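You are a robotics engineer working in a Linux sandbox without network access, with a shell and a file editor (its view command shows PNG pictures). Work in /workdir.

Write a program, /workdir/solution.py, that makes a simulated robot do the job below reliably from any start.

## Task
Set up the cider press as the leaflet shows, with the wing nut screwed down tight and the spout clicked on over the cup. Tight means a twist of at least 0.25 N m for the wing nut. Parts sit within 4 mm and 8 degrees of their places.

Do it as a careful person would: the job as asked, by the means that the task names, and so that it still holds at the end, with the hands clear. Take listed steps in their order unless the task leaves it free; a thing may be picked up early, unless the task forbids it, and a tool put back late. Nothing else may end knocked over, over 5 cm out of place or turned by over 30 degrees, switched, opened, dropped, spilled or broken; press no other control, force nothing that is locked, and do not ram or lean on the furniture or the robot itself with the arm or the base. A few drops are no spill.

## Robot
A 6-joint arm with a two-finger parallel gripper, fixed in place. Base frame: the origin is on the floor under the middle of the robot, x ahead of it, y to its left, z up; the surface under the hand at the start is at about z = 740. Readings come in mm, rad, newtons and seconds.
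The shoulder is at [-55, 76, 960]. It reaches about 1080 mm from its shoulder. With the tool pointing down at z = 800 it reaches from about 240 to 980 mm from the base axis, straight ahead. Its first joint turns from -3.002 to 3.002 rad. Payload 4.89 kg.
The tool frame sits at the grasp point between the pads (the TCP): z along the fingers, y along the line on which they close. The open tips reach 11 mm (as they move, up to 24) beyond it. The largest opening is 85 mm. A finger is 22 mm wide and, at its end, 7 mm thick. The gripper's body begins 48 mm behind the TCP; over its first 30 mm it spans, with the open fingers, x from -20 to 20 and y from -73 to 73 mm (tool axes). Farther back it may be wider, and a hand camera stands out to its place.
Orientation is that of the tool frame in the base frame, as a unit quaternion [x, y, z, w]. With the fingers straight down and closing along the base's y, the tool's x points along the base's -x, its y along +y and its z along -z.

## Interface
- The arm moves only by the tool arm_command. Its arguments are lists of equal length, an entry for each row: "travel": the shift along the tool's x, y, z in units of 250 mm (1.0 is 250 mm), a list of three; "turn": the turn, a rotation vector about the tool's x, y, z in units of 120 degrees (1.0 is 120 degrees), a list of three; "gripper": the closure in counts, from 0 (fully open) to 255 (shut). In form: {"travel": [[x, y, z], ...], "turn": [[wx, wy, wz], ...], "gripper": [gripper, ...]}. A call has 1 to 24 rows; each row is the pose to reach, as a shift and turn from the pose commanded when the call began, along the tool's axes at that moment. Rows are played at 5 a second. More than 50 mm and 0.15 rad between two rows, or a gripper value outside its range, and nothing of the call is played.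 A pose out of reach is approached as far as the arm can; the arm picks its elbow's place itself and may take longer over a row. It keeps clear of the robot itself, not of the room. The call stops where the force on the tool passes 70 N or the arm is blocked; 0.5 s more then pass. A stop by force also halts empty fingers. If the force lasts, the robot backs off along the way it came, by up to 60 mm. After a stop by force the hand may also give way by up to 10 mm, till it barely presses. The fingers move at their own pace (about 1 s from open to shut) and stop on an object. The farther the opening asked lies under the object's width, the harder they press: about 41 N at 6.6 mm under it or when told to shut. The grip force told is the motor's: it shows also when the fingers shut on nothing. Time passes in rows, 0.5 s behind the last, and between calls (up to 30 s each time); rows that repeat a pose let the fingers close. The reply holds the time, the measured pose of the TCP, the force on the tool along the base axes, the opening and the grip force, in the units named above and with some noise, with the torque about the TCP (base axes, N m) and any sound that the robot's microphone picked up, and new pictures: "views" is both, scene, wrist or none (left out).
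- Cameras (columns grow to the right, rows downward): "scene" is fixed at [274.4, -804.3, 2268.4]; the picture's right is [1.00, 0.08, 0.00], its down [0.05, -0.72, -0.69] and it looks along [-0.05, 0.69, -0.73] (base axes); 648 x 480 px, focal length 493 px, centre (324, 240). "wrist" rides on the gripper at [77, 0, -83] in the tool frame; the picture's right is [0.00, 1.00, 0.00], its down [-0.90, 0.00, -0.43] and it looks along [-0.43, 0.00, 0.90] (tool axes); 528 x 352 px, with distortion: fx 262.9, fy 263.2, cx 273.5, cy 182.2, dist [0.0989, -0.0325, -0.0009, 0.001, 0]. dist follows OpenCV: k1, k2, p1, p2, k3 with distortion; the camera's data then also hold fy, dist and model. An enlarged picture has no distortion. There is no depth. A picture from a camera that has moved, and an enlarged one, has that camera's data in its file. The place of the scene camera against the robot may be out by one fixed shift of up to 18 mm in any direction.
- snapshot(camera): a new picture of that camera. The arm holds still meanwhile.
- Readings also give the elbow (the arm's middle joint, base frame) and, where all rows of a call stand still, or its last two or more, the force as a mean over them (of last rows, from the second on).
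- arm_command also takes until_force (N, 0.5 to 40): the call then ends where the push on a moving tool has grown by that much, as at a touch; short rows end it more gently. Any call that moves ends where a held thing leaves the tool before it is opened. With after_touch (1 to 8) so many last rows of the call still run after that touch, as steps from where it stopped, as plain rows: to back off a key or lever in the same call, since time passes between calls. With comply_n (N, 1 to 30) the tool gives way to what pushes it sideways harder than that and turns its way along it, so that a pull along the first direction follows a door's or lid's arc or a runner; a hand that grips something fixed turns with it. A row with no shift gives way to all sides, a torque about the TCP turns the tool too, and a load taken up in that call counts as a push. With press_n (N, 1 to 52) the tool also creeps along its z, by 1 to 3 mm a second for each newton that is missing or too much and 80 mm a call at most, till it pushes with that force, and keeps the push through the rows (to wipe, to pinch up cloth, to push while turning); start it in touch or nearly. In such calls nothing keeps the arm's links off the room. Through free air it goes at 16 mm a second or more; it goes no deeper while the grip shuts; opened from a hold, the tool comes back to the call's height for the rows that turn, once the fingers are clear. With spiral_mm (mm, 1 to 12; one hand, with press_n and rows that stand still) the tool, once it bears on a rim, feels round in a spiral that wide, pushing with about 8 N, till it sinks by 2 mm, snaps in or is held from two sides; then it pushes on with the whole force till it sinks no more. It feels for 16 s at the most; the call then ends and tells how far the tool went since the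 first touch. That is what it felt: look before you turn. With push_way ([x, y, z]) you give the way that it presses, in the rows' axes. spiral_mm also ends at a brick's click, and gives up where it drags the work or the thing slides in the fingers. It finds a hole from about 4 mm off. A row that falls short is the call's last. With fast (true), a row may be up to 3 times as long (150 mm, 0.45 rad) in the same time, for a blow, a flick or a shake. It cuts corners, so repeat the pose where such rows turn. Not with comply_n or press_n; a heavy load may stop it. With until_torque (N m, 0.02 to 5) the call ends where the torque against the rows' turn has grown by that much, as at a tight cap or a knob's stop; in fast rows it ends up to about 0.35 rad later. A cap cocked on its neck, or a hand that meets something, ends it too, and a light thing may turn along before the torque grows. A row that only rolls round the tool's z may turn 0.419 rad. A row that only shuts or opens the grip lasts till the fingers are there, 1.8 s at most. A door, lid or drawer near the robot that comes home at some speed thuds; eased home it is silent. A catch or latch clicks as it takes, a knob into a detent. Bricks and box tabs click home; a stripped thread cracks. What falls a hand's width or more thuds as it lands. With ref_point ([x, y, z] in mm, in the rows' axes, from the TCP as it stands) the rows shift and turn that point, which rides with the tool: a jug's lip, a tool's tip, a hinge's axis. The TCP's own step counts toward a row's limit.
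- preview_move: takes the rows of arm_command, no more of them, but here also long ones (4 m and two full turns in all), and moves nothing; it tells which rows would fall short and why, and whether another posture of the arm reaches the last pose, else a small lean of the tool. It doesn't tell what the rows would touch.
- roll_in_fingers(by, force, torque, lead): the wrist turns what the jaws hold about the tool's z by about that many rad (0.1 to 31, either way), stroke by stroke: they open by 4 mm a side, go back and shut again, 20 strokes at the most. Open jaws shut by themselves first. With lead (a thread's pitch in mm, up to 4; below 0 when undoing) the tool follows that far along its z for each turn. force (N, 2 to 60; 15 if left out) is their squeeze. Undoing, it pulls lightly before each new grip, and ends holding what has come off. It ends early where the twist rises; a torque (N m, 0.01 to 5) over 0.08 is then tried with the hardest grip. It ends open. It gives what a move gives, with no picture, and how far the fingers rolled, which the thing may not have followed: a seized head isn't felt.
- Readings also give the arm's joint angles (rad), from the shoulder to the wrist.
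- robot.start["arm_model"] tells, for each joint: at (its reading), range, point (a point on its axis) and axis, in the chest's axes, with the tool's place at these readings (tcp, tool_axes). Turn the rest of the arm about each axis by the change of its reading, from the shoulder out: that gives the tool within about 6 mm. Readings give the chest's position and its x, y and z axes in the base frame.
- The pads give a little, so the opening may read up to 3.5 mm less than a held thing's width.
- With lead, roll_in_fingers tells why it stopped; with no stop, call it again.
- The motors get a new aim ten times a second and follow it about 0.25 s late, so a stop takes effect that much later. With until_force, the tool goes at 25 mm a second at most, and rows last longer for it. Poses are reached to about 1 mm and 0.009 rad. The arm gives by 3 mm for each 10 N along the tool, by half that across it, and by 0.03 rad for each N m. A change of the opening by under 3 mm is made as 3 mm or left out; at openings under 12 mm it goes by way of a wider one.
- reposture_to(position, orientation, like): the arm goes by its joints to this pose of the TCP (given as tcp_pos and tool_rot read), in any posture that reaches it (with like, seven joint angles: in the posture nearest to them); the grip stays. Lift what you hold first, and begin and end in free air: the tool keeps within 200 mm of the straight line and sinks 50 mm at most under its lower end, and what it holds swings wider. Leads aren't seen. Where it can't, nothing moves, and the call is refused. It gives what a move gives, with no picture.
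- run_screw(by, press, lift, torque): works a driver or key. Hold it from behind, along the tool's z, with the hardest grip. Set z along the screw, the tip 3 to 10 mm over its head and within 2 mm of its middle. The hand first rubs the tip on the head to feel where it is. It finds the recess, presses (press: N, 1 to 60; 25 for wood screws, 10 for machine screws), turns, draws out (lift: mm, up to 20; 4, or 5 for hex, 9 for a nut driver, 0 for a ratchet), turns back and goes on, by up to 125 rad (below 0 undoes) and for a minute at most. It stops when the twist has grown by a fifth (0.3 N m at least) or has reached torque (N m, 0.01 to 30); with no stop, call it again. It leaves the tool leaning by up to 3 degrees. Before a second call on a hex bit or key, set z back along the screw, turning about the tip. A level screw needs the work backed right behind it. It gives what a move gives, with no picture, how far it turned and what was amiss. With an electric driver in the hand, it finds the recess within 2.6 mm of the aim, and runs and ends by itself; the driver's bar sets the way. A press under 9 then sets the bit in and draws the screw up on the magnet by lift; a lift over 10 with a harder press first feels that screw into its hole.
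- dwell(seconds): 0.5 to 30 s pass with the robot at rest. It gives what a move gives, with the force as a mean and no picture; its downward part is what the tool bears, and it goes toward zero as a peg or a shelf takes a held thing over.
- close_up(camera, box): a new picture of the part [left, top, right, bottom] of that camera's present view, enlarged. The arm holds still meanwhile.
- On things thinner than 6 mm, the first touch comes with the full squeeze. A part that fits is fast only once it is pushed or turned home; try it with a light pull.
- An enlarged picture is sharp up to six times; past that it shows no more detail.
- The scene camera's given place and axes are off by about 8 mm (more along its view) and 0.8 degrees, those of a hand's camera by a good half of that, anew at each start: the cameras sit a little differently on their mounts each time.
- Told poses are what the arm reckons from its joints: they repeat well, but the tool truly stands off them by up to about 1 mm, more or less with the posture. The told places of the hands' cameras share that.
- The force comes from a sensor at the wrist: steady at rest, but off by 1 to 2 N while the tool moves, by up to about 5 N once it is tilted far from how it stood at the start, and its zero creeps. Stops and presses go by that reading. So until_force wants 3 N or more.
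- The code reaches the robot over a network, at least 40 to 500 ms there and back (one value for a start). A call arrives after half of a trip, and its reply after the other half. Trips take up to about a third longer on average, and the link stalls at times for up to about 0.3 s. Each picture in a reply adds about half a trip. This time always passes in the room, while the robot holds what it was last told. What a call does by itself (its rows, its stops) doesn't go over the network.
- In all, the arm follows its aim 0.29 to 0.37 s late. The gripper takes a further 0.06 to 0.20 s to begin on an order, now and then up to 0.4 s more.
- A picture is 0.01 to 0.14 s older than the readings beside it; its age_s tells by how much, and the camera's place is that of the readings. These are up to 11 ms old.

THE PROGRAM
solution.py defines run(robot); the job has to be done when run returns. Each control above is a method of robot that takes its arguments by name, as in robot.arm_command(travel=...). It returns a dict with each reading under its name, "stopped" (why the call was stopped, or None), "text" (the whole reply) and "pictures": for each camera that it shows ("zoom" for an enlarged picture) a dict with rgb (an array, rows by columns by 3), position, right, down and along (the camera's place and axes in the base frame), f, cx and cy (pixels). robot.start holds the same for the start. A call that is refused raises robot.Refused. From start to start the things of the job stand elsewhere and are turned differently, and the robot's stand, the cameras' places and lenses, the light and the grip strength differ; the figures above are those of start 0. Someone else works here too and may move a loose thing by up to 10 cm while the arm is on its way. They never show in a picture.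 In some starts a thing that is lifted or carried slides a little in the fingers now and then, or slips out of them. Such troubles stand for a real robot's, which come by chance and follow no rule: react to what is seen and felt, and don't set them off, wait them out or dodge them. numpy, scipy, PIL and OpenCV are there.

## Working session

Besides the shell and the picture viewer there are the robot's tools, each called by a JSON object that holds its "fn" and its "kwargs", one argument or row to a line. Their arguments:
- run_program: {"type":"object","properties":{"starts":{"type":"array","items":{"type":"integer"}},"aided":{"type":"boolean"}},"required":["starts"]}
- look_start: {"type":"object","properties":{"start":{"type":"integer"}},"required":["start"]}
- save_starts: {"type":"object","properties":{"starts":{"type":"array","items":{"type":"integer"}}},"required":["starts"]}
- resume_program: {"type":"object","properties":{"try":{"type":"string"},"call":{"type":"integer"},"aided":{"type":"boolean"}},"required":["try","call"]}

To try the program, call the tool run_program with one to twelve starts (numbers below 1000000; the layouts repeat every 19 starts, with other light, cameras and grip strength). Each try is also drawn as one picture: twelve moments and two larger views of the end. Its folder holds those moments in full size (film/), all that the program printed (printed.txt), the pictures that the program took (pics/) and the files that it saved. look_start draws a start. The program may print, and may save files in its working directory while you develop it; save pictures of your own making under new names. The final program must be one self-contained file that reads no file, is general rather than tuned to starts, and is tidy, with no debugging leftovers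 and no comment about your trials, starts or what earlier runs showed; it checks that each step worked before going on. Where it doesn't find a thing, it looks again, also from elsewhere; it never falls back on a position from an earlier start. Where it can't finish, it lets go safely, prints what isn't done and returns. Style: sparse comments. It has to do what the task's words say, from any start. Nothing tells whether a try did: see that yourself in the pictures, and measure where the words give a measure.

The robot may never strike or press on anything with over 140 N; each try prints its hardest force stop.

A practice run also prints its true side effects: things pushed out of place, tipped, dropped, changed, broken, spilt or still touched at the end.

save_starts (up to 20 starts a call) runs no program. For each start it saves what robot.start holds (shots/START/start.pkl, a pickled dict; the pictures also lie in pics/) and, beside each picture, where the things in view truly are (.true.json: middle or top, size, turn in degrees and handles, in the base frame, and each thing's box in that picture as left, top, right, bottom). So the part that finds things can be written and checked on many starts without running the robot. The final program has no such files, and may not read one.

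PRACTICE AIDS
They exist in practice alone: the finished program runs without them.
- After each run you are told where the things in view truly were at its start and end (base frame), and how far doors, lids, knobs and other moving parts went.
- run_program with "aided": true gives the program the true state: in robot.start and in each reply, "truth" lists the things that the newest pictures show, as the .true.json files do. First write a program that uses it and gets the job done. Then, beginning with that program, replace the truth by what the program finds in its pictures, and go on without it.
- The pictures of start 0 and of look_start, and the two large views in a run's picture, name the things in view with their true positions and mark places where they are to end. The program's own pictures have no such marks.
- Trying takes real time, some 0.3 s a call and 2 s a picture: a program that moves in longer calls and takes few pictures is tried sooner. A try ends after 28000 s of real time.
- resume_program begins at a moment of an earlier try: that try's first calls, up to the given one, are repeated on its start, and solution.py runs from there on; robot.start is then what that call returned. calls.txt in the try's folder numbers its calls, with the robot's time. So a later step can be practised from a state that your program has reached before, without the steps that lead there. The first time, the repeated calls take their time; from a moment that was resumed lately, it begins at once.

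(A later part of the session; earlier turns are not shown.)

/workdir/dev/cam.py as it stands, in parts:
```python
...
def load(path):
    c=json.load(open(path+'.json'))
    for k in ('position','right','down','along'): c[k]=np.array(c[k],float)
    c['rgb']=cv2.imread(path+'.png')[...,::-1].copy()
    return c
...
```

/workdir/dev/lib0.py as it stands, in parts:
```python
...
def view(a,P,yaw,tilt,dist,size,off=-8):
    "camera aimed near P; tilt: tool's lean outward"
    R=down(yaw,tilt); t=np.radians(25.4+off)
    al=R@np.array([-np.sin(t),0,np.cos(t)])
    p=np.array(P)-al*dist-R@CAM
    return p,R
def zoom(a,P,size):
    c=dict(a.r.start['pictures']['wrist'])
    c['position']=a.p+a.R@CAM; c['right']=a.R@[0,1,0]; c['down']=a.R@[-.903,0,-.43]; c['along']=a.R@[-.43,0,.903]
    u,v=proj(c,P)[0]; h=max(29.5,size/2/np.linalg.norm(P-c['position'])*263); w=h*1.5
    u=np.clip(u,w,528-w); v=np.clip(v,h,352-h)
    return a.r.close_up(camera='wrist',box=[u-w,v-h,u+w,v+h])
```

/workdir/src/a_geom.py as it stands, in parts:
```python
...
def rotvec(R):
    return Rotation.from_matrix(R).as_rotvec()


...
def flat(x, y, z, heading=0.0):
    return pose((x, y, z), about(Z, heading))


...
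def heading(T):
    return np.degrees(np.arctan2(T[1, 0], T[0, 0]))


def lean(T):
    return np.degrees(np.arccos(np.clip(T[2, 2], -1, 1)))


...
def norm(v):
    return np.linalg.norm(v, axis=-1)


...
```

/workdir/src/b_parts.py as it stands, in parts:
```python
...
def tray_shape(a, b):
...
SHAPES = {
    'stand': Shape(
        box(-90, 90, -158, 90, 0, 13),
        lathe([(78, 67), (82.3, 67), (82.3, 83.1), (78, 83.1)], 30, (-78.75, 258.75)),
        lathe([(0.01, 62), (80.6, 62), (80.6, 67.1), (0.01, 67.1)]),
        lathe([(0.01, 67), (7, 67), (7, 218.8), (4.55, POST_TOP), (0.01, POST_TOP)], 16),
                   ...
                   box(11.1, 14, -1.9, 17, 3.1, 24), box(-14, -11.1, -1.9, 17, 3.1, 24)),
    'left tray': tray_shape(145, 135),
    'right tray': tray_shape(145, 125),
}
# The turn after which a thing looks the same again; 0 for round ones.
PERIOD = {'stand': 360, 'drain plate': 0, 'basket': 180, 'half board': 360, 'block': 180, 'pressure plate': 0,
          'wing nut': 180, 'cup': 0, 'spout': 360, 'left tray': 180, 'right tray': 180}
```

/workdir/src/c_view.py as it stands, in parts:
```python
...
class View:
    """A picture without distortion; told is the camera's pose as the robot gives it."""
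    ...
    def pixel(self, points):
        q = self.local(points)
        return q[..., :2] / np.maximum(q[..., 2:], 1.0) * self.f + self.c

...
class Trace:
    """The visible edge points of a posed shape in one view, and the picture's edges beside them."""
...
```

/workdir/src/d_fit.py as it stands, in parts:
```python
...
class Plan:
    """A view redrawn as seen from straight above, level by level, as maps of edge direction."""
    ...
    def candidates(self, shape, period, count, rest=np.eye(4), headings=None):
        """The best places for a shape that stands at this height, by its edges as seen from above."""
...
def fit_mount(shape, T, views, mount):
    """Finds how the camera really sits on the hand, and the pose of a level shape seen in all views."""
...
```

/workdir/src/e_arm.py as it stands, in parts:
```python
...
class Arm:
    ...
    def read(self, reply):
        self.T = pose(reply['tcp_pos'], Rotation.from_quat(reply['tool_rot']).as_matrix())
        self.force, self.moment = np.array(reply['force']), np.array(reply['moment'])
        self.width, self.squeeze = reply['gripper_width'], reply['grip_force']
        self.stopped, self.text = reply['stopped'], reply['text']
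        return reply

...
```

```bash
cd /workdir; cat src/c_view.py src/d_fit.py src/e_arm.py; cat solution.py
```

```text
# ---------------------------------------------------------------- pictures

class View:
    """A picture without distortion; told is the camera's pose as the robot gives it."""

    def __init__(self, picture, mount=None):
        self.told = pose(picture['position'], np.column_stack([picture[k] for k in ('right', 'down', 'along')]))
        self.told[:3, :3] = Rotation.from_matrix(self.told[:3, :3]).as_matrix()
        self.f = np.array([picture['f'], picture.get('fy', picture['f'])], float)
        self.c = np.array([picture['cx'], picture['cy']], float) - 0.5
        rgb = np.ascontiguousarray(picture['rgb'])
        if np.any(picture.get('dist', 0)):
            K = np.array([[self.f[0], 0, self.c[0]], [0, self.f[1], self.c[1]], [0, 0, 1]])
            rgb = cv2.undistort(rgb, K, np.array(picture['dist'], float))
        self.rgb = rgb
        self.size = np.array(rgb.shape[1::-1])
        self.tone = np.log(cv2.GaussianBlur(rgb.astype(np.float32), (0, 0), 0.8) + 25)
        self.correct(np.eye(4) if mount is None else mount)

    def correct(self, mount):
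        self.T = self.told @ mount
        self.eye = self.T[:3, 3]

    def local(self, points):
        return (points - self.eye) @ self.T[:3, :3]

    def pixel(self, points):
        q = self.local(points)
        return q[..., :2] / np.maximum(q[..., 2:], 1.0) * self.f + self.c

    def ground(self, pixels, z):
        xy = (np.asarray(pixels, float) - self.c) / self.f
        d = np.concatenate([xy, np.ones_like(xy[..., :1])], -1) @ self.T[:3, :3].T
        return self.eye + d * (z - self.eye[2]) / d[..., 2:]

    def inside(self, pixels, margin=3):
        return np.all((pixels > margin) & (pixels < self.size - 1 - margin), -1)

    def scale(self, point):
        """Pixels to the millimetre there."""
        return self.f[0] / max(self.local(point)[2], 30.0)

    def sample(self, image, pixels):
        return cv2.remap(image, pixels.astype(np.float32), None, cv2.INTER_LINEAR, borderMode=cv2.BORDER_REPLICATE)


class Trace:
    """The visible edge points of a posed shape in one view, and the picture's edges beside them."""

    def __init__(self, view, shape, T, blockers=(), count=350):
        self.view = view
        eye = put(inv(T), view.eye)
        spacing = max(2.5 / view.scale(put(T, shape.middle)), shape.radius * 12 / count)
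        edge, share = shape.outline(eye, spacing)
        world = put(T, shape.on(edge, share)[0])
        seen = view.inside(view.pixel(world), 6) & (view.local(world)[:, 2] > 20)
        for other, U in blockers:
            seen &= ~other.hides(put(inv(U), view.eye), put(inv(U), world))
        self.edge, self.share = edge[seen], share[seen]
        self.points, self.ways = shape.on(self.edge, self.share)
        self.shown = seen.mean() if len(seen) else 0.0

    def match(self, T, reach):
        """For each point: the offset in pixels to the likeliest edge within reach, and its strength."""
        view = self.view
        self.world = put(T, self.points)
        self.at = view.pixel(self.world)
        way = unit(view.pixel(put(T, self.points + 0.2 * self.ways)) - self.at)
        self.across = way[:, ::-1] * [1, -1]
        k = int(np.ceil(reach)) + 3
        steps = np.arange(-k, k + 1.0)
        line = self.at[:, None] + steps[:, None] * self.across[:, None]
        rows = [view.sample(view.tone, line + s * way[:, None]) for s in (-2, 0, 2)]
        band = sum(rows) / 3
        slope = norm(band[:, 2:] - band[:, :-2]) / 2
        slope -= 0.5 * norm(rows[2] - rows[0])[:, 1:-1] / 4
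        mid, left, right = slope[:, 1:-1], slope[:, :-2], slope[:, 2:]
        offset = steps[2:-2] + 0.5 * (right - left) / np.maximum(2 * mid - left - right, 1e-6)
        peak = (mid >= left) & (mid > right) & (np.abs(offset) <= reach + 0.5)
        strength = np.where(peak, np.clip((mid - 0.008) / 0.06, 0, None) ** 0.5, 0)
        merit = np.minimum(strength, 1.6) * np.exp(-0.5 * (np.where(peak, offset, 0) / (0.6 * reach + 0.3)) ** 2)
        best = merit.argmax(1)
        i = np.arange(len(best))
        self.strength = np.minimum(strength[i, best], 1) * view.inside(self.at)
        self.offset = np.where(self.strength > 0, offset[i, best], 0)

    def weights(self, width):
        return self.strength / (1 + (self.offset / width) ** 2) ** 2

    def slopes(self):
        """How the offset across each edge changes with a shift of its point, in base axes."""
        q = self.view.local(self.world)
        g = self.across * self.view.f / q[:, 2:]
        return np.c_[g, -np.sum(g * q[:, :2], 1) / q[:, 2]] @ self.view.T[:3, :3].T


def agreement(trace, T):
    """For each point of a trace, how well an edge in the picture bears it out (0 to 1)."""
    width = max(0.8, 0.3 * trace.view.scale(T[:3, 3]))
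    trace.match(T, 2 * width)
    return trace.strength * np.exp(-0.5 * (trace.offset / width) ** 2)


def fit(shape, T, views, reaches, spread, axes=np.eye(3), blockers=(), count=350, belief=None):
    """Moves a shape onto the edges in the views. reaches: how far to look in each round (mm);
    spread: how far it may be from belief, in mm and degrees along axes. Returns pose and score."""
    belief = T if belief is None else belief
    frame = np.kron(np.eye(2), axes)
    sigma = np.maximum(np.r_[spread[:3], np.radians(spread[3:])], 1e-5)
    prior = frame @ np.diag(sigma ** -2) @ frame.T
    traced = None
    for reach in reaches:
        if traced is None or norm(put(T, shape.v) - put(traced, shape.v)).max() > 2.5:
            traces, traced = [Trace(view, shape, T, blockers, count) for view in views], T
            traces = [t for t in traces if len(t.points) > 12]
            if not traces:
                return T, 0.0
        A = prior.copy()
        b = -prior @ np.r_[T[:3, 3] - belief[:3, 3], rotvec(T[:3, :3] @ belief[:3, :3].T)]
        for t in traces:
            pixels = max(1.5, reach * t.view.scale(T[:3, 3]))
            t.match(T, pixels)
            g = t.slopes()
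            J = np.c_[g, np.cross(t.world - T[:3, 3], g)]
            w = t.weights(max(0.8, pixels / 2)) * min(1, 80 / len(g)) / max(1, pixels / 3) ** 2
            A += J.T @ (J * w[:, None])
            b += J.T @ (w * t.offset)
        T = nudged(T, np.linalg.solve(A, b))
    return T, float(np.concatenate([agreement(t, T) for t in traces]).mean())


class Plan:
    """A view redrawn as seen from straight above, level by level, as maps of edge direction."""
    BINS = 12

    def __init__(self, view, z, cell, around=None, extent=900):
        self.view, self.z, self.cell, self.maps = view, z, cell, {}
        w, h = view.size
        corners = view.ground([(0, 0), (w, 0), (w, h), (0, h)], z)[:, :2]
        middle = view.ground((w / 2, h / 2), z) if around is None else np.r_[around[:2], z]
        self.lo = np.maximum(corners.min(0), middle[:2] - extent)
        hi = np.maximum(np.minimum(corners.max(0), middle[:2] + extent), self.lo + 4 * cell)
        self.grid = np.stack(np.meshgrid(*[np.arange(a, b, cell) for a, b in zip(self.lo, hi)]), -1)
        blur = 0.4 * cell * view.scale(middle)
        self.tone = cv2.GaussianBlur(view.tone, (0, 0), blur) if blur > 0.8 else view.tone

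    def edges(self, level):
        if level not in self.maps:
            at = self.view.pixel(np.dstack([self.grid, np.full(self.grid.shape[:2], self.z + level)]))
            image = self.view.sample(self.tone, at)
            gx, gy = (cv2.Sobel(image, cv2.CV_32F, *d, scale=1 / 8) for d in ((1, 0), (0, 1)))
            a, b = np.sum(gx * gx - gy * gy, 2), np.sum(2 * gx * gy, 2)
            power = np.hypot(a, b) + 1e-9
            size = np.sqrt(power)
            ridge = np.clip(1.6 * size / (cv2.dilate(size, np.ones((5, 5))) + 1e-6) - 0.45, 0, 1)
            strength = np.clip((size - 0.012) / 0.07, 0, 1) ** 0.5 * ridge * self.view.inside(at)
            maps = []
            for angle in np.arange(self.BINS) * 2 * np.pi / self.BINS:
                m = strength * np.maximum((a * np.cos(angle) + b * np.sin(angle)) / power, 0) ** 3
                m = cv2.dilate(m.astype(np.float32), np.ones((3, 3)))
                maps.append((200 * m).astype(np.uint8))
            self.maps[level] = maps
        return self.maps[level]

    def candidates(self, shape, period, count, rest=np.eye(4), headings=None):
        """The best places for a shape that stands at this height, by its edges as seen from above."""
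        eye = put(inv(rest), put(rest, shape.middle) + [0.3, 0.2, 3000])
        points, ways = shape.on(*shape.outline(eye, max(2 * self.cell, shape.radius / 14)))
        points, ways = put(rest, points), ways @ rest[:3, :3].T
        keep = np.flatnonzero(np.abs(ways[:, 2]) < 0.7)
        keep = keep[np.linspace(0, len(keep) - 1, min(len(keep), 160)).astype(int)]
        points, ways = points[keep], ways[keep]
        middle = put(rest, shape.middle) * [1, 1, 0]
        points = points - middle
        pad = int(norm(points[:, :2]).max() / self.cell) + 2
        levels = (np.round(points[:, 2] / 4) * 4).astype(int)
        maps = {k: [np.pad(m, pad) for m in self.edges(k)] for k in set(levels)}
        h, w = self.grid.shape[:2]
        best, best_heading = np.zeros((h, w), np.uint16), np.zeros((h, w))
        if headings is None:
            headings = np.linspace(0, period, max(1, int(np.radians(period) * pad / 2.5)), endpoint=False)
        for angle in headings:
            R = about(Z, angle)
            cells = np.round(points @ R.T / self.cell).astype(int) + pad
            d = ways @ R.T
            bins = np.round((np.arctan2(d[:, 1], d[:, 0]) / np.pi + 0.5) * self.BINS).astype(int) % self.BINS
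            total = np.zeros((h, w), np.uint16)
            for (i, j, _), level, k in zip(cells, levels, bins):
                total += maps[level][k][j:j + h, i:i + w]
            best_heading[total > best] = angle
            np.maximum(best, total, out=best)
        smooth = cv2.GaussianBlur(best.astype(np.float32), (0, 0), 0.7) + best
        found = []
        for _ in range(count):
            j, i = np.unravel_index(smooth.argmax(), smooth.shape)
            T = flat(*self.grid[j, i], self.z, best_heading[j, i]) @ pose(-middle) @ rest
            found.append((T, best[j, i] / 200 / len(points)))
            cv2.circle(smooth, (int(i), int(j)), max(3, pad // 4), 0, -1)
        return found


def fit_mount(shape, T, views, mount):
    """Finds how the camera really sits on the hand, and the pose of a level shape seen in all views."""
    sigma = np.r_[[1e3, 1e3, 5], [1e-5, 1e-5, 10], [6] * 3, np.radians([0.6] * 3)]
    marks = [(view, seen, shape.v[::max(1, len(shape.v) // 60)]) for view, seen in views]
    start = T

    def step(rows):
        nonlocal T, mount
        A = np.diag(sigma ** -2.0)
        b = -A @ np.r_[T[:3, 3] - start[:3, 3], 0, 0, 0, mount[:3, 3], rotvec(mount[:3, :3])]
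        for view, world, g, offset, w in rows:
            local = g @ view.T[:3, :3]
            J = np.c_[g, np.cross(world - T[:3, 3], g), -local, -np.cross(view.local(world), local)]
            A += J.T @ (J * w[:, None])
            b += J.T @ (w * offset)
        d = np.linalg.solve(A, b)
        T, mount = nudged(T, d[:6]), mount @ pose(d[6:9], turn(d[9:]))
        for view, _ in views:
            view.correct(mount)

    local = [view.local(put(seen, points)) for view, seen, points in marks]
    for _ in range(4):
        rows = []
        for (view, _, points), q in zip(marks, local):
            world = put(T, points)
            miss = q - view.local(world)
            for k, weight in enumerate((1, 1, 0.3)):
                g = np.tile(view.T[:3, k], (len(world), 1))
                rows.append((view, world, g, miss[:, k], np.full(len(world), 0.1 * weight)))
        step(rows)
    traces = [Trace(view, shape, T, count=700) for view, _ in views]
    for reach in (2, 2, 1.5, 1.5, 1, 1, 1, 0.8, 0.8, 0.8):
        rows = []
        for t in traces:
            pixels = max(1.5, reach * t.view.scale(T[:3, 3]))
            t.match(T, pixels)
            rows.append((t.view, t.world, t.slopes(), t.offset, t.weights(max(0.8, pixels / 2)) * 80 / len(t.world)))
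        step(rows)
    return T, mount, [float(agreement(t, T).mean()) for t in traces]


# ---------------------------------------------------------------- arm

def upright(bearing, tilt=0.0, toward=None):
    """The tool pointing down with its camera looking along bearing, the tips leaning out by tilt."""
    way = bearing if toward is None else toward
    return about(about(Z, way) @ -Y, tilt) @ about(Z, bearing) @ np.diag([-1.0, 1, -1])


def counts(width):
    return int(np.clip(round((85.3 - width) / 0.337), 0, 255))


class Arm:
    def __init__(self, robot):
        self.robot = robot
        start = robot.start
        model = start['arm_model']
        p = np.array(model['point']) + start['chest position']
        tcp = np.array(model['tcp']) + start['chest position']
        side, along = np.array(model['axis'][1]), np.array(model['tool_axes'][2])
        self.base = p[0]
        self.hand = (tcp - p[5]) @ along
        self.offset = (p[5] - p[0]) @ side
        self.link = abs((tcp - p[4]) @ np.array(model['axis'][5]))
        self.stretch = norm(np.cross(p[3] - p[1], side)) + norm(np.cross(p[4] - p[3], side))
        self.roll_limit = model['range'][6][1] - 0.06
        self.read(start)
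        self.grip = counts(self.width)
        self.carries = False
        told = View(start['pictures']['wrist'])
        self.lens = inv(self.T) @ told.told
        self.focal, self.centre, self.frame = told.f, told.c + 0.5, told.size
        self.mount = np.eye(4)

    def read(self, reply):
        self.T = pose(reply['tcp_pos'], Rotation.from_quat(reply['tool_rot']).as_matrix())
        self.force, self.moment = np.array(reply['force']), np.array(reply['moment'])
        self.width, self.squeeze = reply['gripper_width'], reply['grip_force']
        self.stopped, self.text = reply['stopped'], reply['text']
        return reply

    def wrist(self, p, z):
        w = p - self.hand * z - self.base
        q = np.arctan2(w[1], w[0]) - np.arcsin(min(1.0, self.offset / norm(w[:2])))
        side = np.array([-np.sin(q), np.cos(q), 0])
        return w, side, unit(np.cross(z, side))

    def roll(self, T):
        out = self.wrist(T[:3, 3], T[:3, 2])[2]
        return np.arctan2(T[:3, 1] @ out, T[:3, 1] @ np.cross(out, T[:3, 2]))

    def spare(self, T):
        """How much reach is left at this pose; below zero where the arm can't take it."""
        if abs(self.roll(T)) > self.roll_limit:
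            return -100.0
        w, side, out = self.wrist(T[:3, 3], T[:3, 2])
        span = norm(np.cross(w - self.link * out, side))
        return min(self.stretch - 8 - span, span - 230)

    def rolled(self, p, z, roll):
        out = self.wrist(p, z)[2]
        y = np.cross(out, z) * np.cos(roll) + out * np.sin(roll)
        return pose(p, np.column_stack([np.cross(y, z), y, z]))

    def between(self, A, B, step=45.0):
        """Poses from A to B that keep the wrist within its range."""
        a, b = self.roll(A), self.roll(B)
        direct = rotvec(B[:3, :3] @ A[:3, :3].T)
        swing = norm(direct) + abs(b - a) + norm(B[:3, 3] - A[:3, 3]) / step
        fine = np.linspace(0, 1, int(swing * 12) + 2)
        points = A[:3, 3] + fine[:, None] * (B[:3, 3] - A[:3, 3])
        if norm(direct) < 0.3 and abs(b - a) < np.pi:
            poses = [pose(p, turn(direct * s) @ A[:3, :3]) for p, s in zip(points, fine)]
        else:
            poses = [self.rolled(p, unit(A[:3, 2] * (1 - s) + B[:3, 2] * s), a + (b - a) * s)
                     for p, s in zip(points, fine)]
        rows, last = [], A
        for T, ahead in zip(poses[1:], poses[2:]):
            if norm(ahead[:3, 3] - last[:3, 3]) > step or norm(rotvec(last[:3, :3].T @ ahead[:3, :3])) > 0.135:
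                rows.append(T)
                last = T
        return rows + [B]

    def play(self, poses, **options):
        while poses:
            steps = [inv(self.T) @ T for T in poses[:24]]
            poses = poses[24:]
            self.read(self.robot.arm_command(
                travel=[(D[:3, 3] / 250).tolist() for D in steps],
                turn=[(rotvec(D[:3, :3]) / np.radians(120)).tolist() for D in steps],
                gripper=[self.grip] * len(steps), **options))
            if self.stopped:
                break

    def go(self, *targets, step=45.0, rest=1, **options):
        rows, last = [], self.T
        for T in targets:
            rows += self.between(last, T, step)
            last = T
        self.play(rows + [last] * rest, **options)

    def jaws(self, width):
        self.grip = counts(width)
        self.play([self.T])

    def look(self, points=None, margin=0.0):
        """An enlarged picture from the hand's camera that takes in these points."""
        lo, hi = np.zeros(2), self.frame.astype(float)
        if points is not None:
            q = put(inv(self.T @ self.lens @ self.mount), points)
            q[:, 2] = np.maximum(q[:, 2], 30)
            at = q[:, :2] / q[:, 2:] * self.focal + self.centre
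            pad = margin * self.focal[0] / np.median(q[:, 2])
            a, b = np.clip(at.min(0) - pad, lo, hi), np.clip(at.max(0) + pad, lo, hi)
            half = self.frame / 2 * np.clip(((b - a) / self.frame).max(), 1 / 6, 1)
            middle = np.clip((a + b) / 2, half, hi - half)
            lo, hi = middle - half, middle + half
        reply = self.robot.close_up(camera='wrist', box=[float(v) for v in (*lo, *hi)])
        return View(reply['pictures']['zoom'], self.mount)

    def aimed(self, point, R, distance, below=0.0):
        """The tool's pose that has the point this far from the camera, and so many degrees under its axis."""
        ray = self.lens[:3, :3] @ about(X, -below) @ Z
        return pose(point - R @ (self.lens[:3, 3] + distance * ray), R)

for f in ('a_geom','b_parts','c_view','d_fit','e_arm'): exec(open(f'/workdir/src/{f}.py').read())
import json
np.set_printoptions(precision=3,suppress=True,linewidth=170)
def run(robot):
    a=Arm(robot)
    json.dump(robot.start['truth'],open('truth.json','w'))
    st=[t for t in robot.start['truth'] if 'stand' in t['name']][0]
    S=flat(*st['centre'][:2],740,-45)@flat(0,34,0)
    def to(T,safe=1040):
        up=lambda T:moved(T,Z*max(0,safe-T[2,3]))
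        if a.spare(T)<0: print('spare',a.spare(T))
        a.go(up(a.T),up(T),T)
    to(pose([560,200,1230],upright(20,-12))); a.look()
    corners=put(S,[[x,y,z] for x in(-90,90) for y in(-158,90) for z in (0,80)]+[[0,0,224]])
    for b,t,d in ((-45,0,330),(135,0,330),(45,28,330),(0,-15,380)):
        to(a.aimed(put(S,[0,-15,90]),upright(b,t),d,-8)); a.look(corners,8)
    for cx in (-285,310):
        T=a.aimed(put(S,[cx,-50,0]),upright(45,0),470,-18); to(T)
        for y0,y1 in((-250,-10),(-100,140)):
            a.look(put(S,[[cx+s*215,y,10] for s in(-1,1) for y in (y0,y1)]))
    nut=[t for t in robot.start['truth'] if 'nut' in t['name']]
    if nut:
        p=np.array(nut[0]['centre']); to(a.aimed(p,upright(0,15),230,0)); a.look([p],55)
```

```bash
cd /workdir; ls runs/007_start5 runs/007_start5/pics runs/007_start5/film; cat runs/007_start5/calls.txt | cut -c1-200; cat dev/cam.py dev/measure.py dev/sheet.py; python3 -c "
import json
for t in json.load(open('runs/007_start5/truth.json')): print(t)"
```

```text
runs/007_start5:
calls.txt
film
film.png
pics
printed.txt
solution.py
truth.json

runs/007_start5/film:
00_0s.png
01_6s.png
02_6s.png
03_12s.png
04_12s.png
05_19s.png
06_19s.png
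07_26s.png
08_26s.png
09_34s.png
10_34s.png
11_34s.png

runs/007_start5/pics:
000_scene.json
000_scene.png
000_wrist.json
000_wrist.png
002_zoom.json
002_zoom.png
005_zoom.json
005_zoom.png
009_zoom.json
009_zoom.png
012_zoom.json
012_zoom.png
014_zoom.json
014_zoom.png
017_zoom.json
017_zoom.png
018_zoom.json
018_zoom.png
020_zoom.json
020_zoom.png
021_zoom.json
021_zoom.png
024_zoom.json
024_zoom.png
1 2.4 s arm_command
2 2.5 s close_up
3 6.0 s arm_command
4 6.2 s close_up
5 11.9 s arm_command
6 14.6 s arm_command
7 14.7 s close_up
8 19.2 s arm_command
9 19.3 s close_up
10 22.6 s arm_command
11 22.7 s close_up
12 25.8 s arm_command
13 25.9 s close_up
14 26.1 s close_up
15 30.1 s arm_command
16 30.2 s close_up
17 30.4 s close_up
18 33.8 s arm_command
19 34.0 s close_up
import numpy as np, json, cv2
def load(path):
    c=json.load(open(path+'.json'))
    for k in ('position','right','down','along'): c[k]=np.array(c[k],float)
    c['rgb']=cv2.imread(path+'.png')[...,::-1].copy()
    return c
def ray(c,u,v):
    if 'dist' in c and c['dist'] is not None:
        K=np.array([[c['f'],0,c['cx']],[0,c.get('fy',c['f']),c['cy']],[0,0,1]])
        x,y=cv2.undistortPoints(np.array([[[u,v]]],float),K,np.array(c['dist'],float))[0,0]
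    else: x,y=(u-c['cx'])/c['f'],(v-c['cy'])/c.get('fy',c['f'])
    return c['along']+x*c['right']+y*c['down']
def hit(c,u,v,z):
    d=ray(c,u,v); return c['position']+d*(z-c['position'][2])/d[2]
import sys,os,json; sys.path.insert(0,'/workdir/dev')
import cam
for f in ('a_geom','c_view'): exec(open(f'/workdir/src/{f}.py').read())
np.set_printoptions(precision=2,suppress=True,linewidth=170)
def draw(view,items,gamma=0.7,k=2):
    im=(255*(view.rgb/255.)**gamma).astype(np.uint8)[...,::-1]
    im=cv2.resize(im,None,fx=k,fy=k,interpolation=cv2.INTER_CUBIC)
    for sh,T in items:
        t=Trace(view,sh,T,count=500)
        for p in view.pixel(put(T,t.points)): cv2.circle(im,tuple(np.round(((p+.5)*k-.5)*8).astype(int)),5,(0,255,0),-1,cv2.LINE_AA,3)
    return im
def tile(l,out,cols=2):
    l=list(l)
    while len(l)%cols:l.append(l[0]*0)
    cv2.imwrite(out,np.vstack([np.hstack(l[i:i+cols]) for i in range(0,len(l),cols)]))
def solve(build,P,free,T,views,mount,reaches,dof=(0,1,5),fitmount=False,count=900,viewsig=None):
    P=dict(P); corr=[np.eye(4) for v in views]
    for reach in reaches:
        sh=build(P); alt=[build({**P,k:P[k]+0.01}) for k in free]
        n=len(dof)+len(free)+6*fitmount+(3*len(views) if viewsig else 0); A=np.eye(n)*1e-3; b=np.zeros(n); sc=[]
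        for iv,v in enumerate(views):
            v.correct(mount); v.T=corr[iv]@v.T; v.eye=v.T[:3,3]
            t=Trace(v,sh,T,count=count); r=max(reach*v.scale(put(T,sh.middle)),1.5); t.match(T,r); g=t.slopes(); w=t.weights(max(r/2,0.8))
            J=[np.c_[g,np.cross(t.world-T[:3,3],g)][:,list(dof)]]
            for s in alt: J.append(np.sum((put(T,s.on(t.edge,t.share)[0])-t.world)*g,1)[:,None]/0.01)
            if fitmount:
                gl=g@v.T[:3,:3]; J.append(-np.c_[gl,np.cross(v.local(t.world),gl)])
            if viewsig:
                Jv=np.zeros((len(g),3*len(views))); Jv[:,3*iv:3*iv+3]=-g; J.append(Jv)
                o=n-3*len(views)+3*iv; lam=20/viewsig**2; A[o:o+3,o:o+3]+=np.eye(3)*lam; b[o:o+3]-=lam*corr[iv][:3,3]
            J=np.hstack(J); A+=J.T@(J*w[:,None]); b+=J.T@(w*t.offset); sc.append(np.mean(t.weights(1.0)))
        for i in range(len(free)): A[len(dof)+i,len(dof)+i]+=3
        d=np.linalg.solve(A,b); dd=np.zeros(6); dd[list(dof)]=d[:len(dof)]; T=nudged(T,dd)
        for i,k in enumerate(free): P[k]+=d[len(dof)+i]
        if fitmount: m=d[len(dof)+len(free):][:6]; mount=mount@pose(m[:3],turn(m[3:]))
        if viewsig:
            for iv in range(len(views)): corr[iv][:3,3]+=d[n-3*len(views)+3*iv:][:3]
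    print('score',np.array(sc)); print('T',T[:3,3],heading(T),lean(T)); print({k:round(float(P[k]),2) for k in free}); print('mount',mount[:3,3],np.degrees(rotvec(mount[:3,:3])))
    if viewsig: print(np.array([c[:3,3] for c in corr]).T)
    return P,T,mount
def V(n,run='004_start0'): return View(cam.load(f'/workdir/runs/{run}/pics/{n:03d}_zoom'))
import sys,cv2,numpy as np,os
def sheet(files,out,cols=3,scale=1.0,gamma=1.0):
    l=[]
    for x in files:
        im=cv2.imread(x); im=cv2.resize(im,(int(528*scale),int(352*scale)),interpolation=cv2.INTER_CUBIC if scale>1 else cv2.INTER_AREA)
        im=(255*(im/255.)**gamma).astype(np.uint8)
        cv2.putText(im,os.path.basename(x)[:-4][:30],(3,14),0,0.5,(0,255,255),1); l.append(im)
    while len(l)%cols:l.append(l[0]*0)
    cv2.imwrite(out,np.vstack([np.hstack(l[i:i+cols]) for i in range(0,len(l),cols)]))
if __name__=='__main__':
    sheet(sys.argv[5:],sys.argv[1],int(sys.argv[2]),float(sys.argv[3]),float(sys.argv[4]))
{'name': 'cider press stand', 'centre': [684.0, 175.0, 852.0], 'size': [180.0, 248.0, 224.0], 'yaw': -45.0, 'tilt': 0, 'foot_top_z': [740.0, 963.0]}
{'name': 'drain plate', 'centre': [471.0, 254.0, 756.0], 'size': [122.0, 122.0, 20.0], 'yaw': -45.0, 'tilt': 0, 'foot_top_z': [746.0, 766.0]}
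{'name': 'apple pulp basket', 'centre': [463.0, 422.0, 783.0], 'size': [148.0, 119.0, 75.0], 'yaw': -45.0, 'tilt': 0, 'foot_top_z': [746.0, 821.0]}
{'name': 'half board', 'centre': [888.0, 87.0, 760.0], 'size': [104.0, 44.0, 28.0], 'yaw': -45.0, 'tilt': 0, 'foot_top_z': [746.0, 774.0]}
{'name': 'half board', 'centre': [985.0, -9.0, 760.0], 'size': [104.0, 44.0, 28.0], 'yaw': -45.0, 'tilt': 0, 'foot_top_z': [746.0, 774.0]}
{'name': 'press block', 'centre': [761.0, 21.0, 757.0], 'size': [82.0, 18.0, 22.0], 'yaw': 45.0, 'tilt': 0, 'foot_top_z': [746.0, 768.0]}
{'name': 'press block', 'centre': [795.0, -13.0, 757.0], 'size': [82.0, 18.0, 22.0], 'yaw': 45.0, 'tilt': 0, 'foot_top_z': [746.0, 768.0]}
{'name': 'press block', 'centre': [904.0, -239.0, 751.0], 'size': [82.0, 18.0, 22.0], 'yaw': -136.0, 'tilt': 0, 'foot_top_z': [740.0, 762.0]}
{'name': 'press block', 'centre': [893.0, -13.0, 757.0], 'size': [82.0, 18.0, 22.0], 'yaw': 131.0, 'tilt': 0, 'foot_top_z': [746.0, 768.0]}
{'name': 'pressure plate', 'centre': [943.0, -97.0, 756.0], 'size': [66.0, 64.0, 20.0], 'yaw': -45.0, 'tilt': 0, 'foot_top_z': [746.0, 766.0]}
{'name': 'cider cup', 'centre': [585.0, 364.0, 766.0], 'size': [55.0, 54.0, 40.0], 'yaw': 117.0, 'tilt': 0, 'foot_top_z': [746.0, 786.0]}
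{'name': 'wing nut', 'centre': [989.0, -153.0, 754.0], 'size': [74.0, 27.0, 29.0], 'yaw': 48.0, 'tilt': 0, 'foot_top_z': [740.0, 769.0]}
{'name': 'juice spout', 'centre': [359.0, 327.0, 758.0], 'size': [28.0, 36.0, 24.0], 'yaw': -92.0, 'tilt': 0, 'foot_top_z': [746.0, 770.0]}
{'name': 'painted tray', 'centre': [463.0, 345.0, 747.0], 'size': [290.0, 270.0, 14.0], 'yaw': -45.0, 'tilt': 0, 'foot_top_z': [740.0, 754.0]}
{'name': 'painted tray', 'centre': [872.0, -26.0, 747.0], 'size': [290.0, 270.0, 14.0], 'yaw': -45.0, 'tilt': 0, 'foot_top_z': [740.0, 754.0]}
```

```bash
cd /workdir; python3 dev/sheet.py /tmp/a.png 3 1.0 0.8 runs/007_start5/pics/000_wrist.png runs/007_start5/pics/0{02,05,09,12,14,17,18,20,21,24}_zoom.png; cat runs/007_start5/printed.txt | tail -30 | cut -c1-300
```

```text
spare -28.858141789623915
```

View /tmp/a.png

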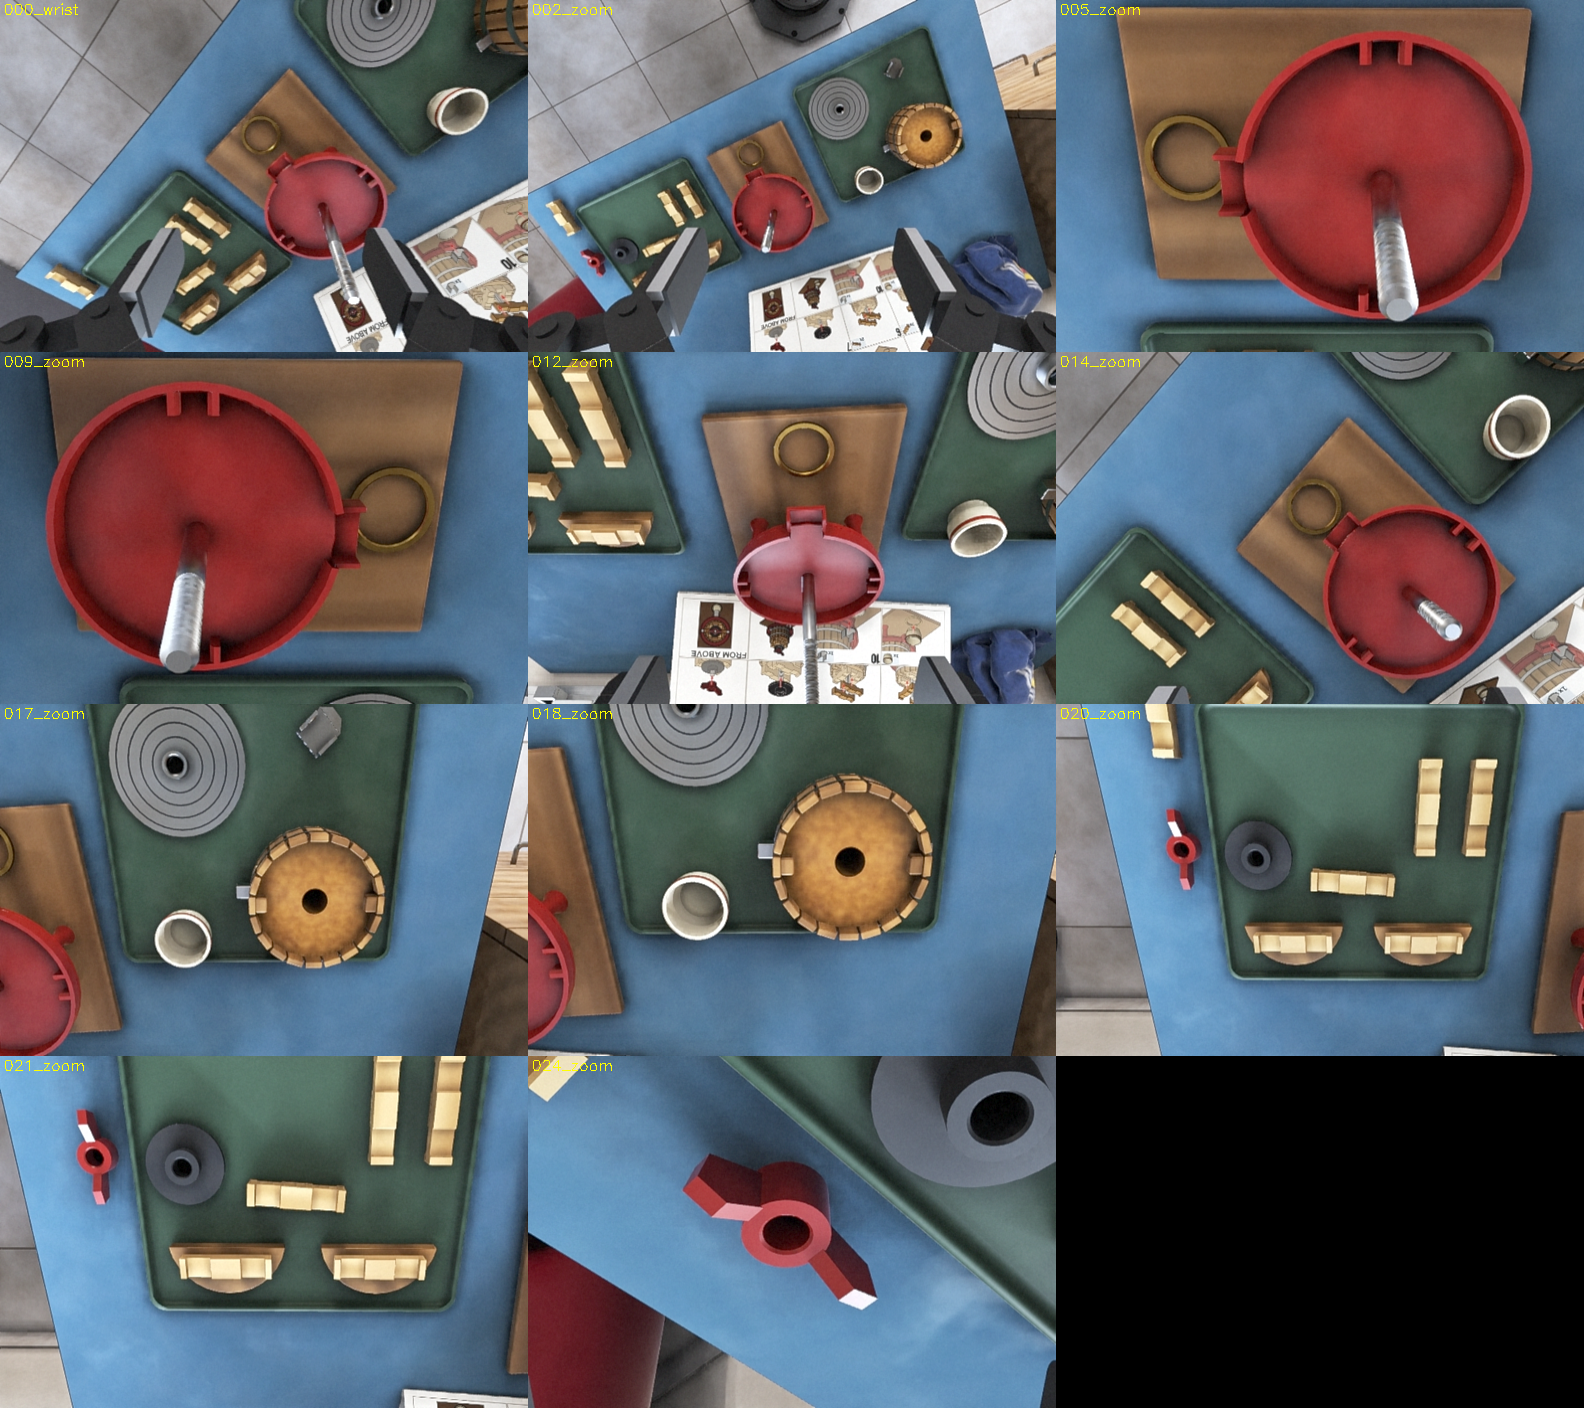

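View /workdir/runs/007_start5/film.png

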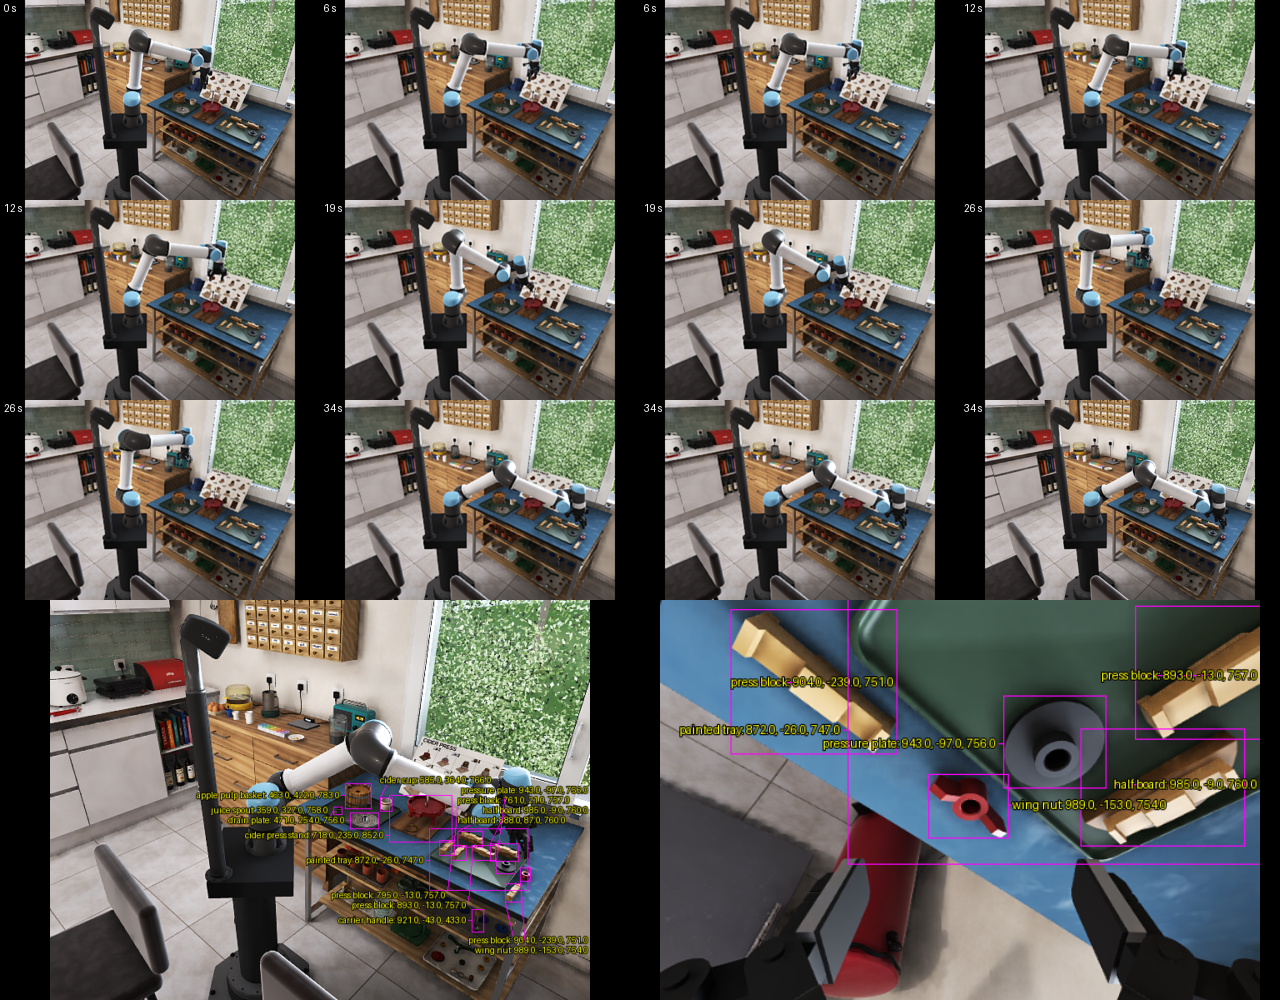

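```bash
cd /workdir; python3 - <<'E'
import re
s=open('src/b_parts.py').read()
s=s.replace("""    'left tray': tray_shape(145, 135),
    'right tray': tray_shape(145, 125),
""","""    'tray': tray_shape(145, 135),
""").replace("'left tray': 180, 'right tray': 180}","'tray': 180}")
open('src/b_parts.py','w').write(s)
E
cat > dev/common.py <<'E'
import sys,os,json,glob,time; sys.path.insert(0,'/workdir/dev')
import cam
for f in sorted(glob.glob('/workdir/src/[a-e]*.py')): exec(open(f).read())
np.set_printoptions(precision=2,suppress=True,linewidth=170)
def draw(view,items,gamma=0.7,k=1,color=(0,255,0)):
    im=(255*(view.rgb/255.)**gamma).astype(np.uint8)[...,::-1]
    im=cv2.resize(im,None,fx=k,fy=k,interpolation=cv2.INTER_CUBIC)
    for sh,T in items:
        t=Trace(view,sh,T,count=300)
        for p in view.pixel(put(T,t.points)): cv2.circle(im,tuple(np.round(((p+.5)*k-.5)*8).astype(int)),4,color,-1,cv2.LINE_AA,3)
    return im
def tile(l,out,cols=3):
    l=list(l)
    while len(l)%cols:l.append(l[0]*0)
    cv2.imwrite(out,np.vstack([np.hstack(l[i:i+cols]) for i in range(0,len(l),cols)]))
def pics(run): return [View(cam.load(f[:-4])) for f in sorted(glob.glob(f'/workdir/runs/{run}/pics/*zoom.png'))]
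NAMES={'cider press stand':'stand','drain plate':'drain plate','apple pulp basket':'basket','half board':'half board','press block':'block','pressure plate':'pressure plate','cider cup':'cup','wing nut':'wing nut','juice spout':'spout','painted tray':'tray'}
def truth(run): return [dict(t,kind=NAMES[t['name']]) for t in json.load(open(f'/workdir/runs/{run}/truth.json')) if t['name'] in NAMES]
E
cat > /tmp/t1.py <<'E'
exec(open('/workdir/dev/common.py').read())
ims=[]
for s in range(10):
    run=f'007_start{s}'; V=pics(run); tr=truth(run)
    st=[t for t in tr if t['kind']=='stand'][0]; S=flat(*st['centre'][:2],740,-45)@flat(0,34,0)
    t0=time.process_time()
    sh=SHAPES['stand']
    c=Plan(V[0],740,4.0).candidates(sh,360,4)
    t1=time.process_time()
    res=[fit(sh,T,[V[0]],(10,8,6,4,3,2,2),(20,20,2,.3,.3,10)) for T,_ in c]
    t2=time.process_time()
    print(s,'%.1f %.1f'%(t1-t0,t2-t1),[(round(a[1],2),round(b[1],2),int(norm(b[0][:2,3]-S[:2,3])),int(heading(b[0]))) for a,b in zip(c,res)])
    ims.append(draw(V[0],[(sh,max(res,key=lambda r:r[1])[0])]))
tile(ims,'/tmp/a.png')
E
python3 /tmp/t1.py
```

```text
0 0.3 0.1 [(np.float64(0.71), 0.69, 5, -45), (np.float64(0.53), 0.48, 4, 134), (np.float64(0.49), 0.35, 3, 41), (np.float64(0.49), 0.37, 5, -140)]
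1 0.3 0.1 [(np.float64(0.67), 0.67, 3, -45), (np.float64(0.54), 0.42, 3, 131), (np.float64(0.49), 0.39, 3, 23), (np.float64(0.48), 0.38, 3, -135)]
2 0.4 0.1 [(np.float64(0.66), 0.5, 3, -44), (np.float64(0.51), 0.4, 3, 140), (np.float64(0.48), 0.32, 2, 26), (np.float64(0.47), 0.36, 3, -134)]
3 0.4 0.1 [(np.float64(0.69), 0.61, 7, -44), (np.float64(0.49), 0.35, 6, 124), (np.float64(0.49), 0.35, 6, -160), (np.float64(0.48), 0.3, 7, 40)]
4 0.4 0.1 [(np.float64(0.69), 0.73, 2, -45), (np.float64(0.55), 0.5, 2, 134), (np.float64(0.5), 0.38, 2, 28), (np.float64(0.49), 0.45, 2, -135)]
5 0.4 0.1 [(np.float64(0.72), 0.65, 7, -45), (np.float64(0.51), 0.42, 7, 44), (np.float64(0.51), 0.36, 6, 139), (np.float64(0.49), 0.36, 6, -132)]
6 0.4 0.1 [(np.float64(0.71), 0.58, 1, -45), (np.float64(0.6), 0.36, 3, 135), (np.float64(0.58), 0.35, 2, 43), (np.float64(0.52), 0.34, 3, -136)]
7 0.4 0.1 [(np.float64(0.75), 0.69, 7, -45), (np.float64(0.57), 0.44, 7, 134), (np.float64(0.53), 0.36, 7, 40), (np.float64(0.51), 0.36, 7, -126)]
8 0.4 0.1 [(np.float64(0.75), 0.65, 7, -44), (np.float64(0.56), 0.38, 6, 134), (np.float64(0.52), 0.36, 5, 26), (np.float64(0.51), 0.35, 7, -151)]
9 0.4 0.1 [(np.float64(0.67), 0.56, 4, -45), (np.float64(0.52), 0.34, 2, 134), (np.float64(0.5), 0.31, 4, 24), (np.float64(0.5), 0.27, 4, -150)]
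```

```bash
cd /workdir; cat > /tmp/t2.py <<'E'
exec(open('/workdir/dev/common.py').read())
import pickle
ims=[]; out={}
for s in range(10):
    run=f'007_start{s}'; V=pics(run); tr=truth(run)
    st=[t for t in tr if t['kind']=='stand'][0]; S=flat(*st['centre'][:2],740,-45)@flat(0,34,0)
    sh=SHAPES['stand']
    c=Plan(V[0],740,4.0).candidates(sh,360,2)
    T=fit(sh,c[0][0],[V[0]],(10,8,6,4,3,2,2),(20,20,2,.3,.3,10))[0]
    t0=time.process_time()
    seen=[]
    for v in V[1:5]:
        U,sc=fit(sh,T,[v],(14,14,10,8,6,4,3,3,2,2,1.5,1,1),(15,15,10,1,1,4),count=600)
        seen.append((v,U)); print('   ',U[:3,3]-S[:3,3],round(lean(U),2),round(heading(U),2),round(sc,2))
    T2,mount,scs=fit_mount(sh,T,seen,np.eye(4))
    print(s,'%.1f'%(time.process_time()-t0),T2[:3,3]-S[:3,3],round(heading(T2),2),'mount',mount[:3,3],np.degrees(rotvec(mount[:3,:3])),np.array(scs))
    out[s]=(T2,mount)
    if s in(2,6,9): ims+=[draw(v,[(sh,T2)]) for v in V[1:5]]
tile(ims,'/tmp/a.png',4); pickle.dump(out,open('/tmp/cal.pkl','wb'))
E
python3 /tmp/t2.py
```

```text
    [ 5.4  -1.02 -4.44] 0.39 -45.37 0.71
    [-5.49  2.27 -4.73] 0.4 -45.34 0.39
    [-0.07  8.72 -3.57] 0.43 -45.25 0.69
    [ 2.99  4.08 -6.02] 0.43 -45.36 0.7
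0 0.4 [-0.96  0.03 -0.68] -45.41 mount [-2.65 -1.27 -5.55] [ 0.21 -0.17  0.01] [0.68 0.38 0.43 0.68]
    [-2.1   0.83  5.29] 0.26 -45.6 0.67
    [ 3.   -0.24  5.69] 0.31 -45.67 0.67
    [-1.48 -2.68  2.17] 0.53 -45.56 0.65
    [-0.04 -1.15  4.98] 0.24 -45.68 0.69
1 0.4 [ 0.26  0.46 -0.42] -45.26 mount [ 2.48 -0.93  5.83] [-0.06 -0.07 -0.39] [0.67 0.66 0.63 0.68]
    [ 3.72 -2.86 -1.89] 0.31 -44.98 0.64
    [-0.46  3.13 -1.04] 0.42 -45.04 0.63
    [ 5.69  3.52 -1.28] 0.47 -45.19 0.56
    [ 4.57 -0.97 -3.56] 0.49 -44.84 0.7
2 0.4 [1.45 0.33 0.05] -44.81 mount [-2.5  -2.27 -3.28] [0.04 0.44 0.03] [0.63 0.6  0.55 0.67]
    [2.27 7.33 3.05] 0.39 -44.62 0.63
    [-1.07 -2.29  5.64] 1.51 -43.17 0.35
    [-5.13  1.88 -0.15] 0.4 -44.68 0.62
    [-1.52  5.48  2.88] 0.08 -44.67 0.65
3 0.4 [ 0.95  1.67 -1.64] -44.54 mount [-4.75 -1.47  4.94] [-0.32  0.02 -0.11] [0.61 0.4  0.6  0.6 ]
    [-1.75  2.21 -0.52] 0.25 -45.42 0.71
    [-2.54 -0.89 -1.  ] 0.29 -45.43 0.73
    [-2.91  2.39 -2.76] 0.48 -45.22 0.72
    [-2.91  2.01 -1.09] 0.11 -45.42 0.73
4 0.4 [-2.14  0.66 -0.74] -45.32 mount [-0.29 -0.06 -0.04] [-0.11 -0.12 -0.13] [0.69 0.72 0.69 0.73]
    [-2.4  -0.28 -6.84] 0.94 -45.19 0.71
    [ 1.11 -1.75 -6.64] 0.99 -45.21 0.68
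    [-8.47  0.33  0.02] 0.42 -45.33 0.17
    [-8.99 -1.22  0.62] 0.02 -45.74 0.12
5 0.4 [-2.76 -0.47  1.58] -45.29 mount [ 0.26  1.38 -1.03] [-0.43 -0.09  0.03] [0.33 0.37 0.14 0.12]
    [ 0.77  3.18 -3.7 ] 0.38 -45.29 0.62
    [ 0.64 -1.64 -3.5 ] 0.66 -45.5 0.63
    [-0.12  4.   -5.54] 0.27 -45.39 0.53
    [-1.64  1.96 -3.85] 0.65 -45.17 0.65
6 0.4 [ 0.59  0.93 -0.52] -45.19 mount [-5.8   2.73 -2.55] [-0.01  0.55  0.1 ] [0.61 0.59 0.49 0.62]
    [-1.73  5.17 -4.18] 0.54 -45.74 0.43
    [-6.11  0.34 -2.5 ] 0.67 -43.56 0.25
    [-3.21  4.81 -3.91] 0.12 -44.63 0.19
    [-7.52  3.94 -2.4 ] 0.11 -46.87 0.15
7 0.4 [-3.32  1.84  3.38] -45.48 mount [-1.21  1.26 -5.76] [-0.47 -0.3   0.01] [0.34 0.29 0.17 0.13]
    [-7.23  0.37  2.47] 0.95 -45.19 0.32
    [-2.59 -1.46 -1.12] 0.41 -42.49 0.27
    [-4.91 -8.57  1.39] 0.36 -45.06 0.67
    [-7.13 -2.42  9.27] 0.28 -44.72 0.71
8 0.4 [-2.92 -2.17 -0.64] -44.84 mount [3.51 0.32 5.1 ] [-0.26 -0.37  0.19] [0.32 0.29 0.52 0.42]
    [0.41 0.98 4.81] 0.19 -45.07 0.61
    [1.97 1.67 5.52] 0.23 -45.22 0.59
    [ 0.55 -0.33  3.59] 0.37 -45.04 0.54
    [2.26 1.32 3.84] 0.33 -45.15 0.61
9 0.4 [1.11 1.41 0.1 ] -45.28 mount [ 2.5  -2.    4.01] [-0.03 -0.27  0.08] [0.59 0.55 0.52 0.56]
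```

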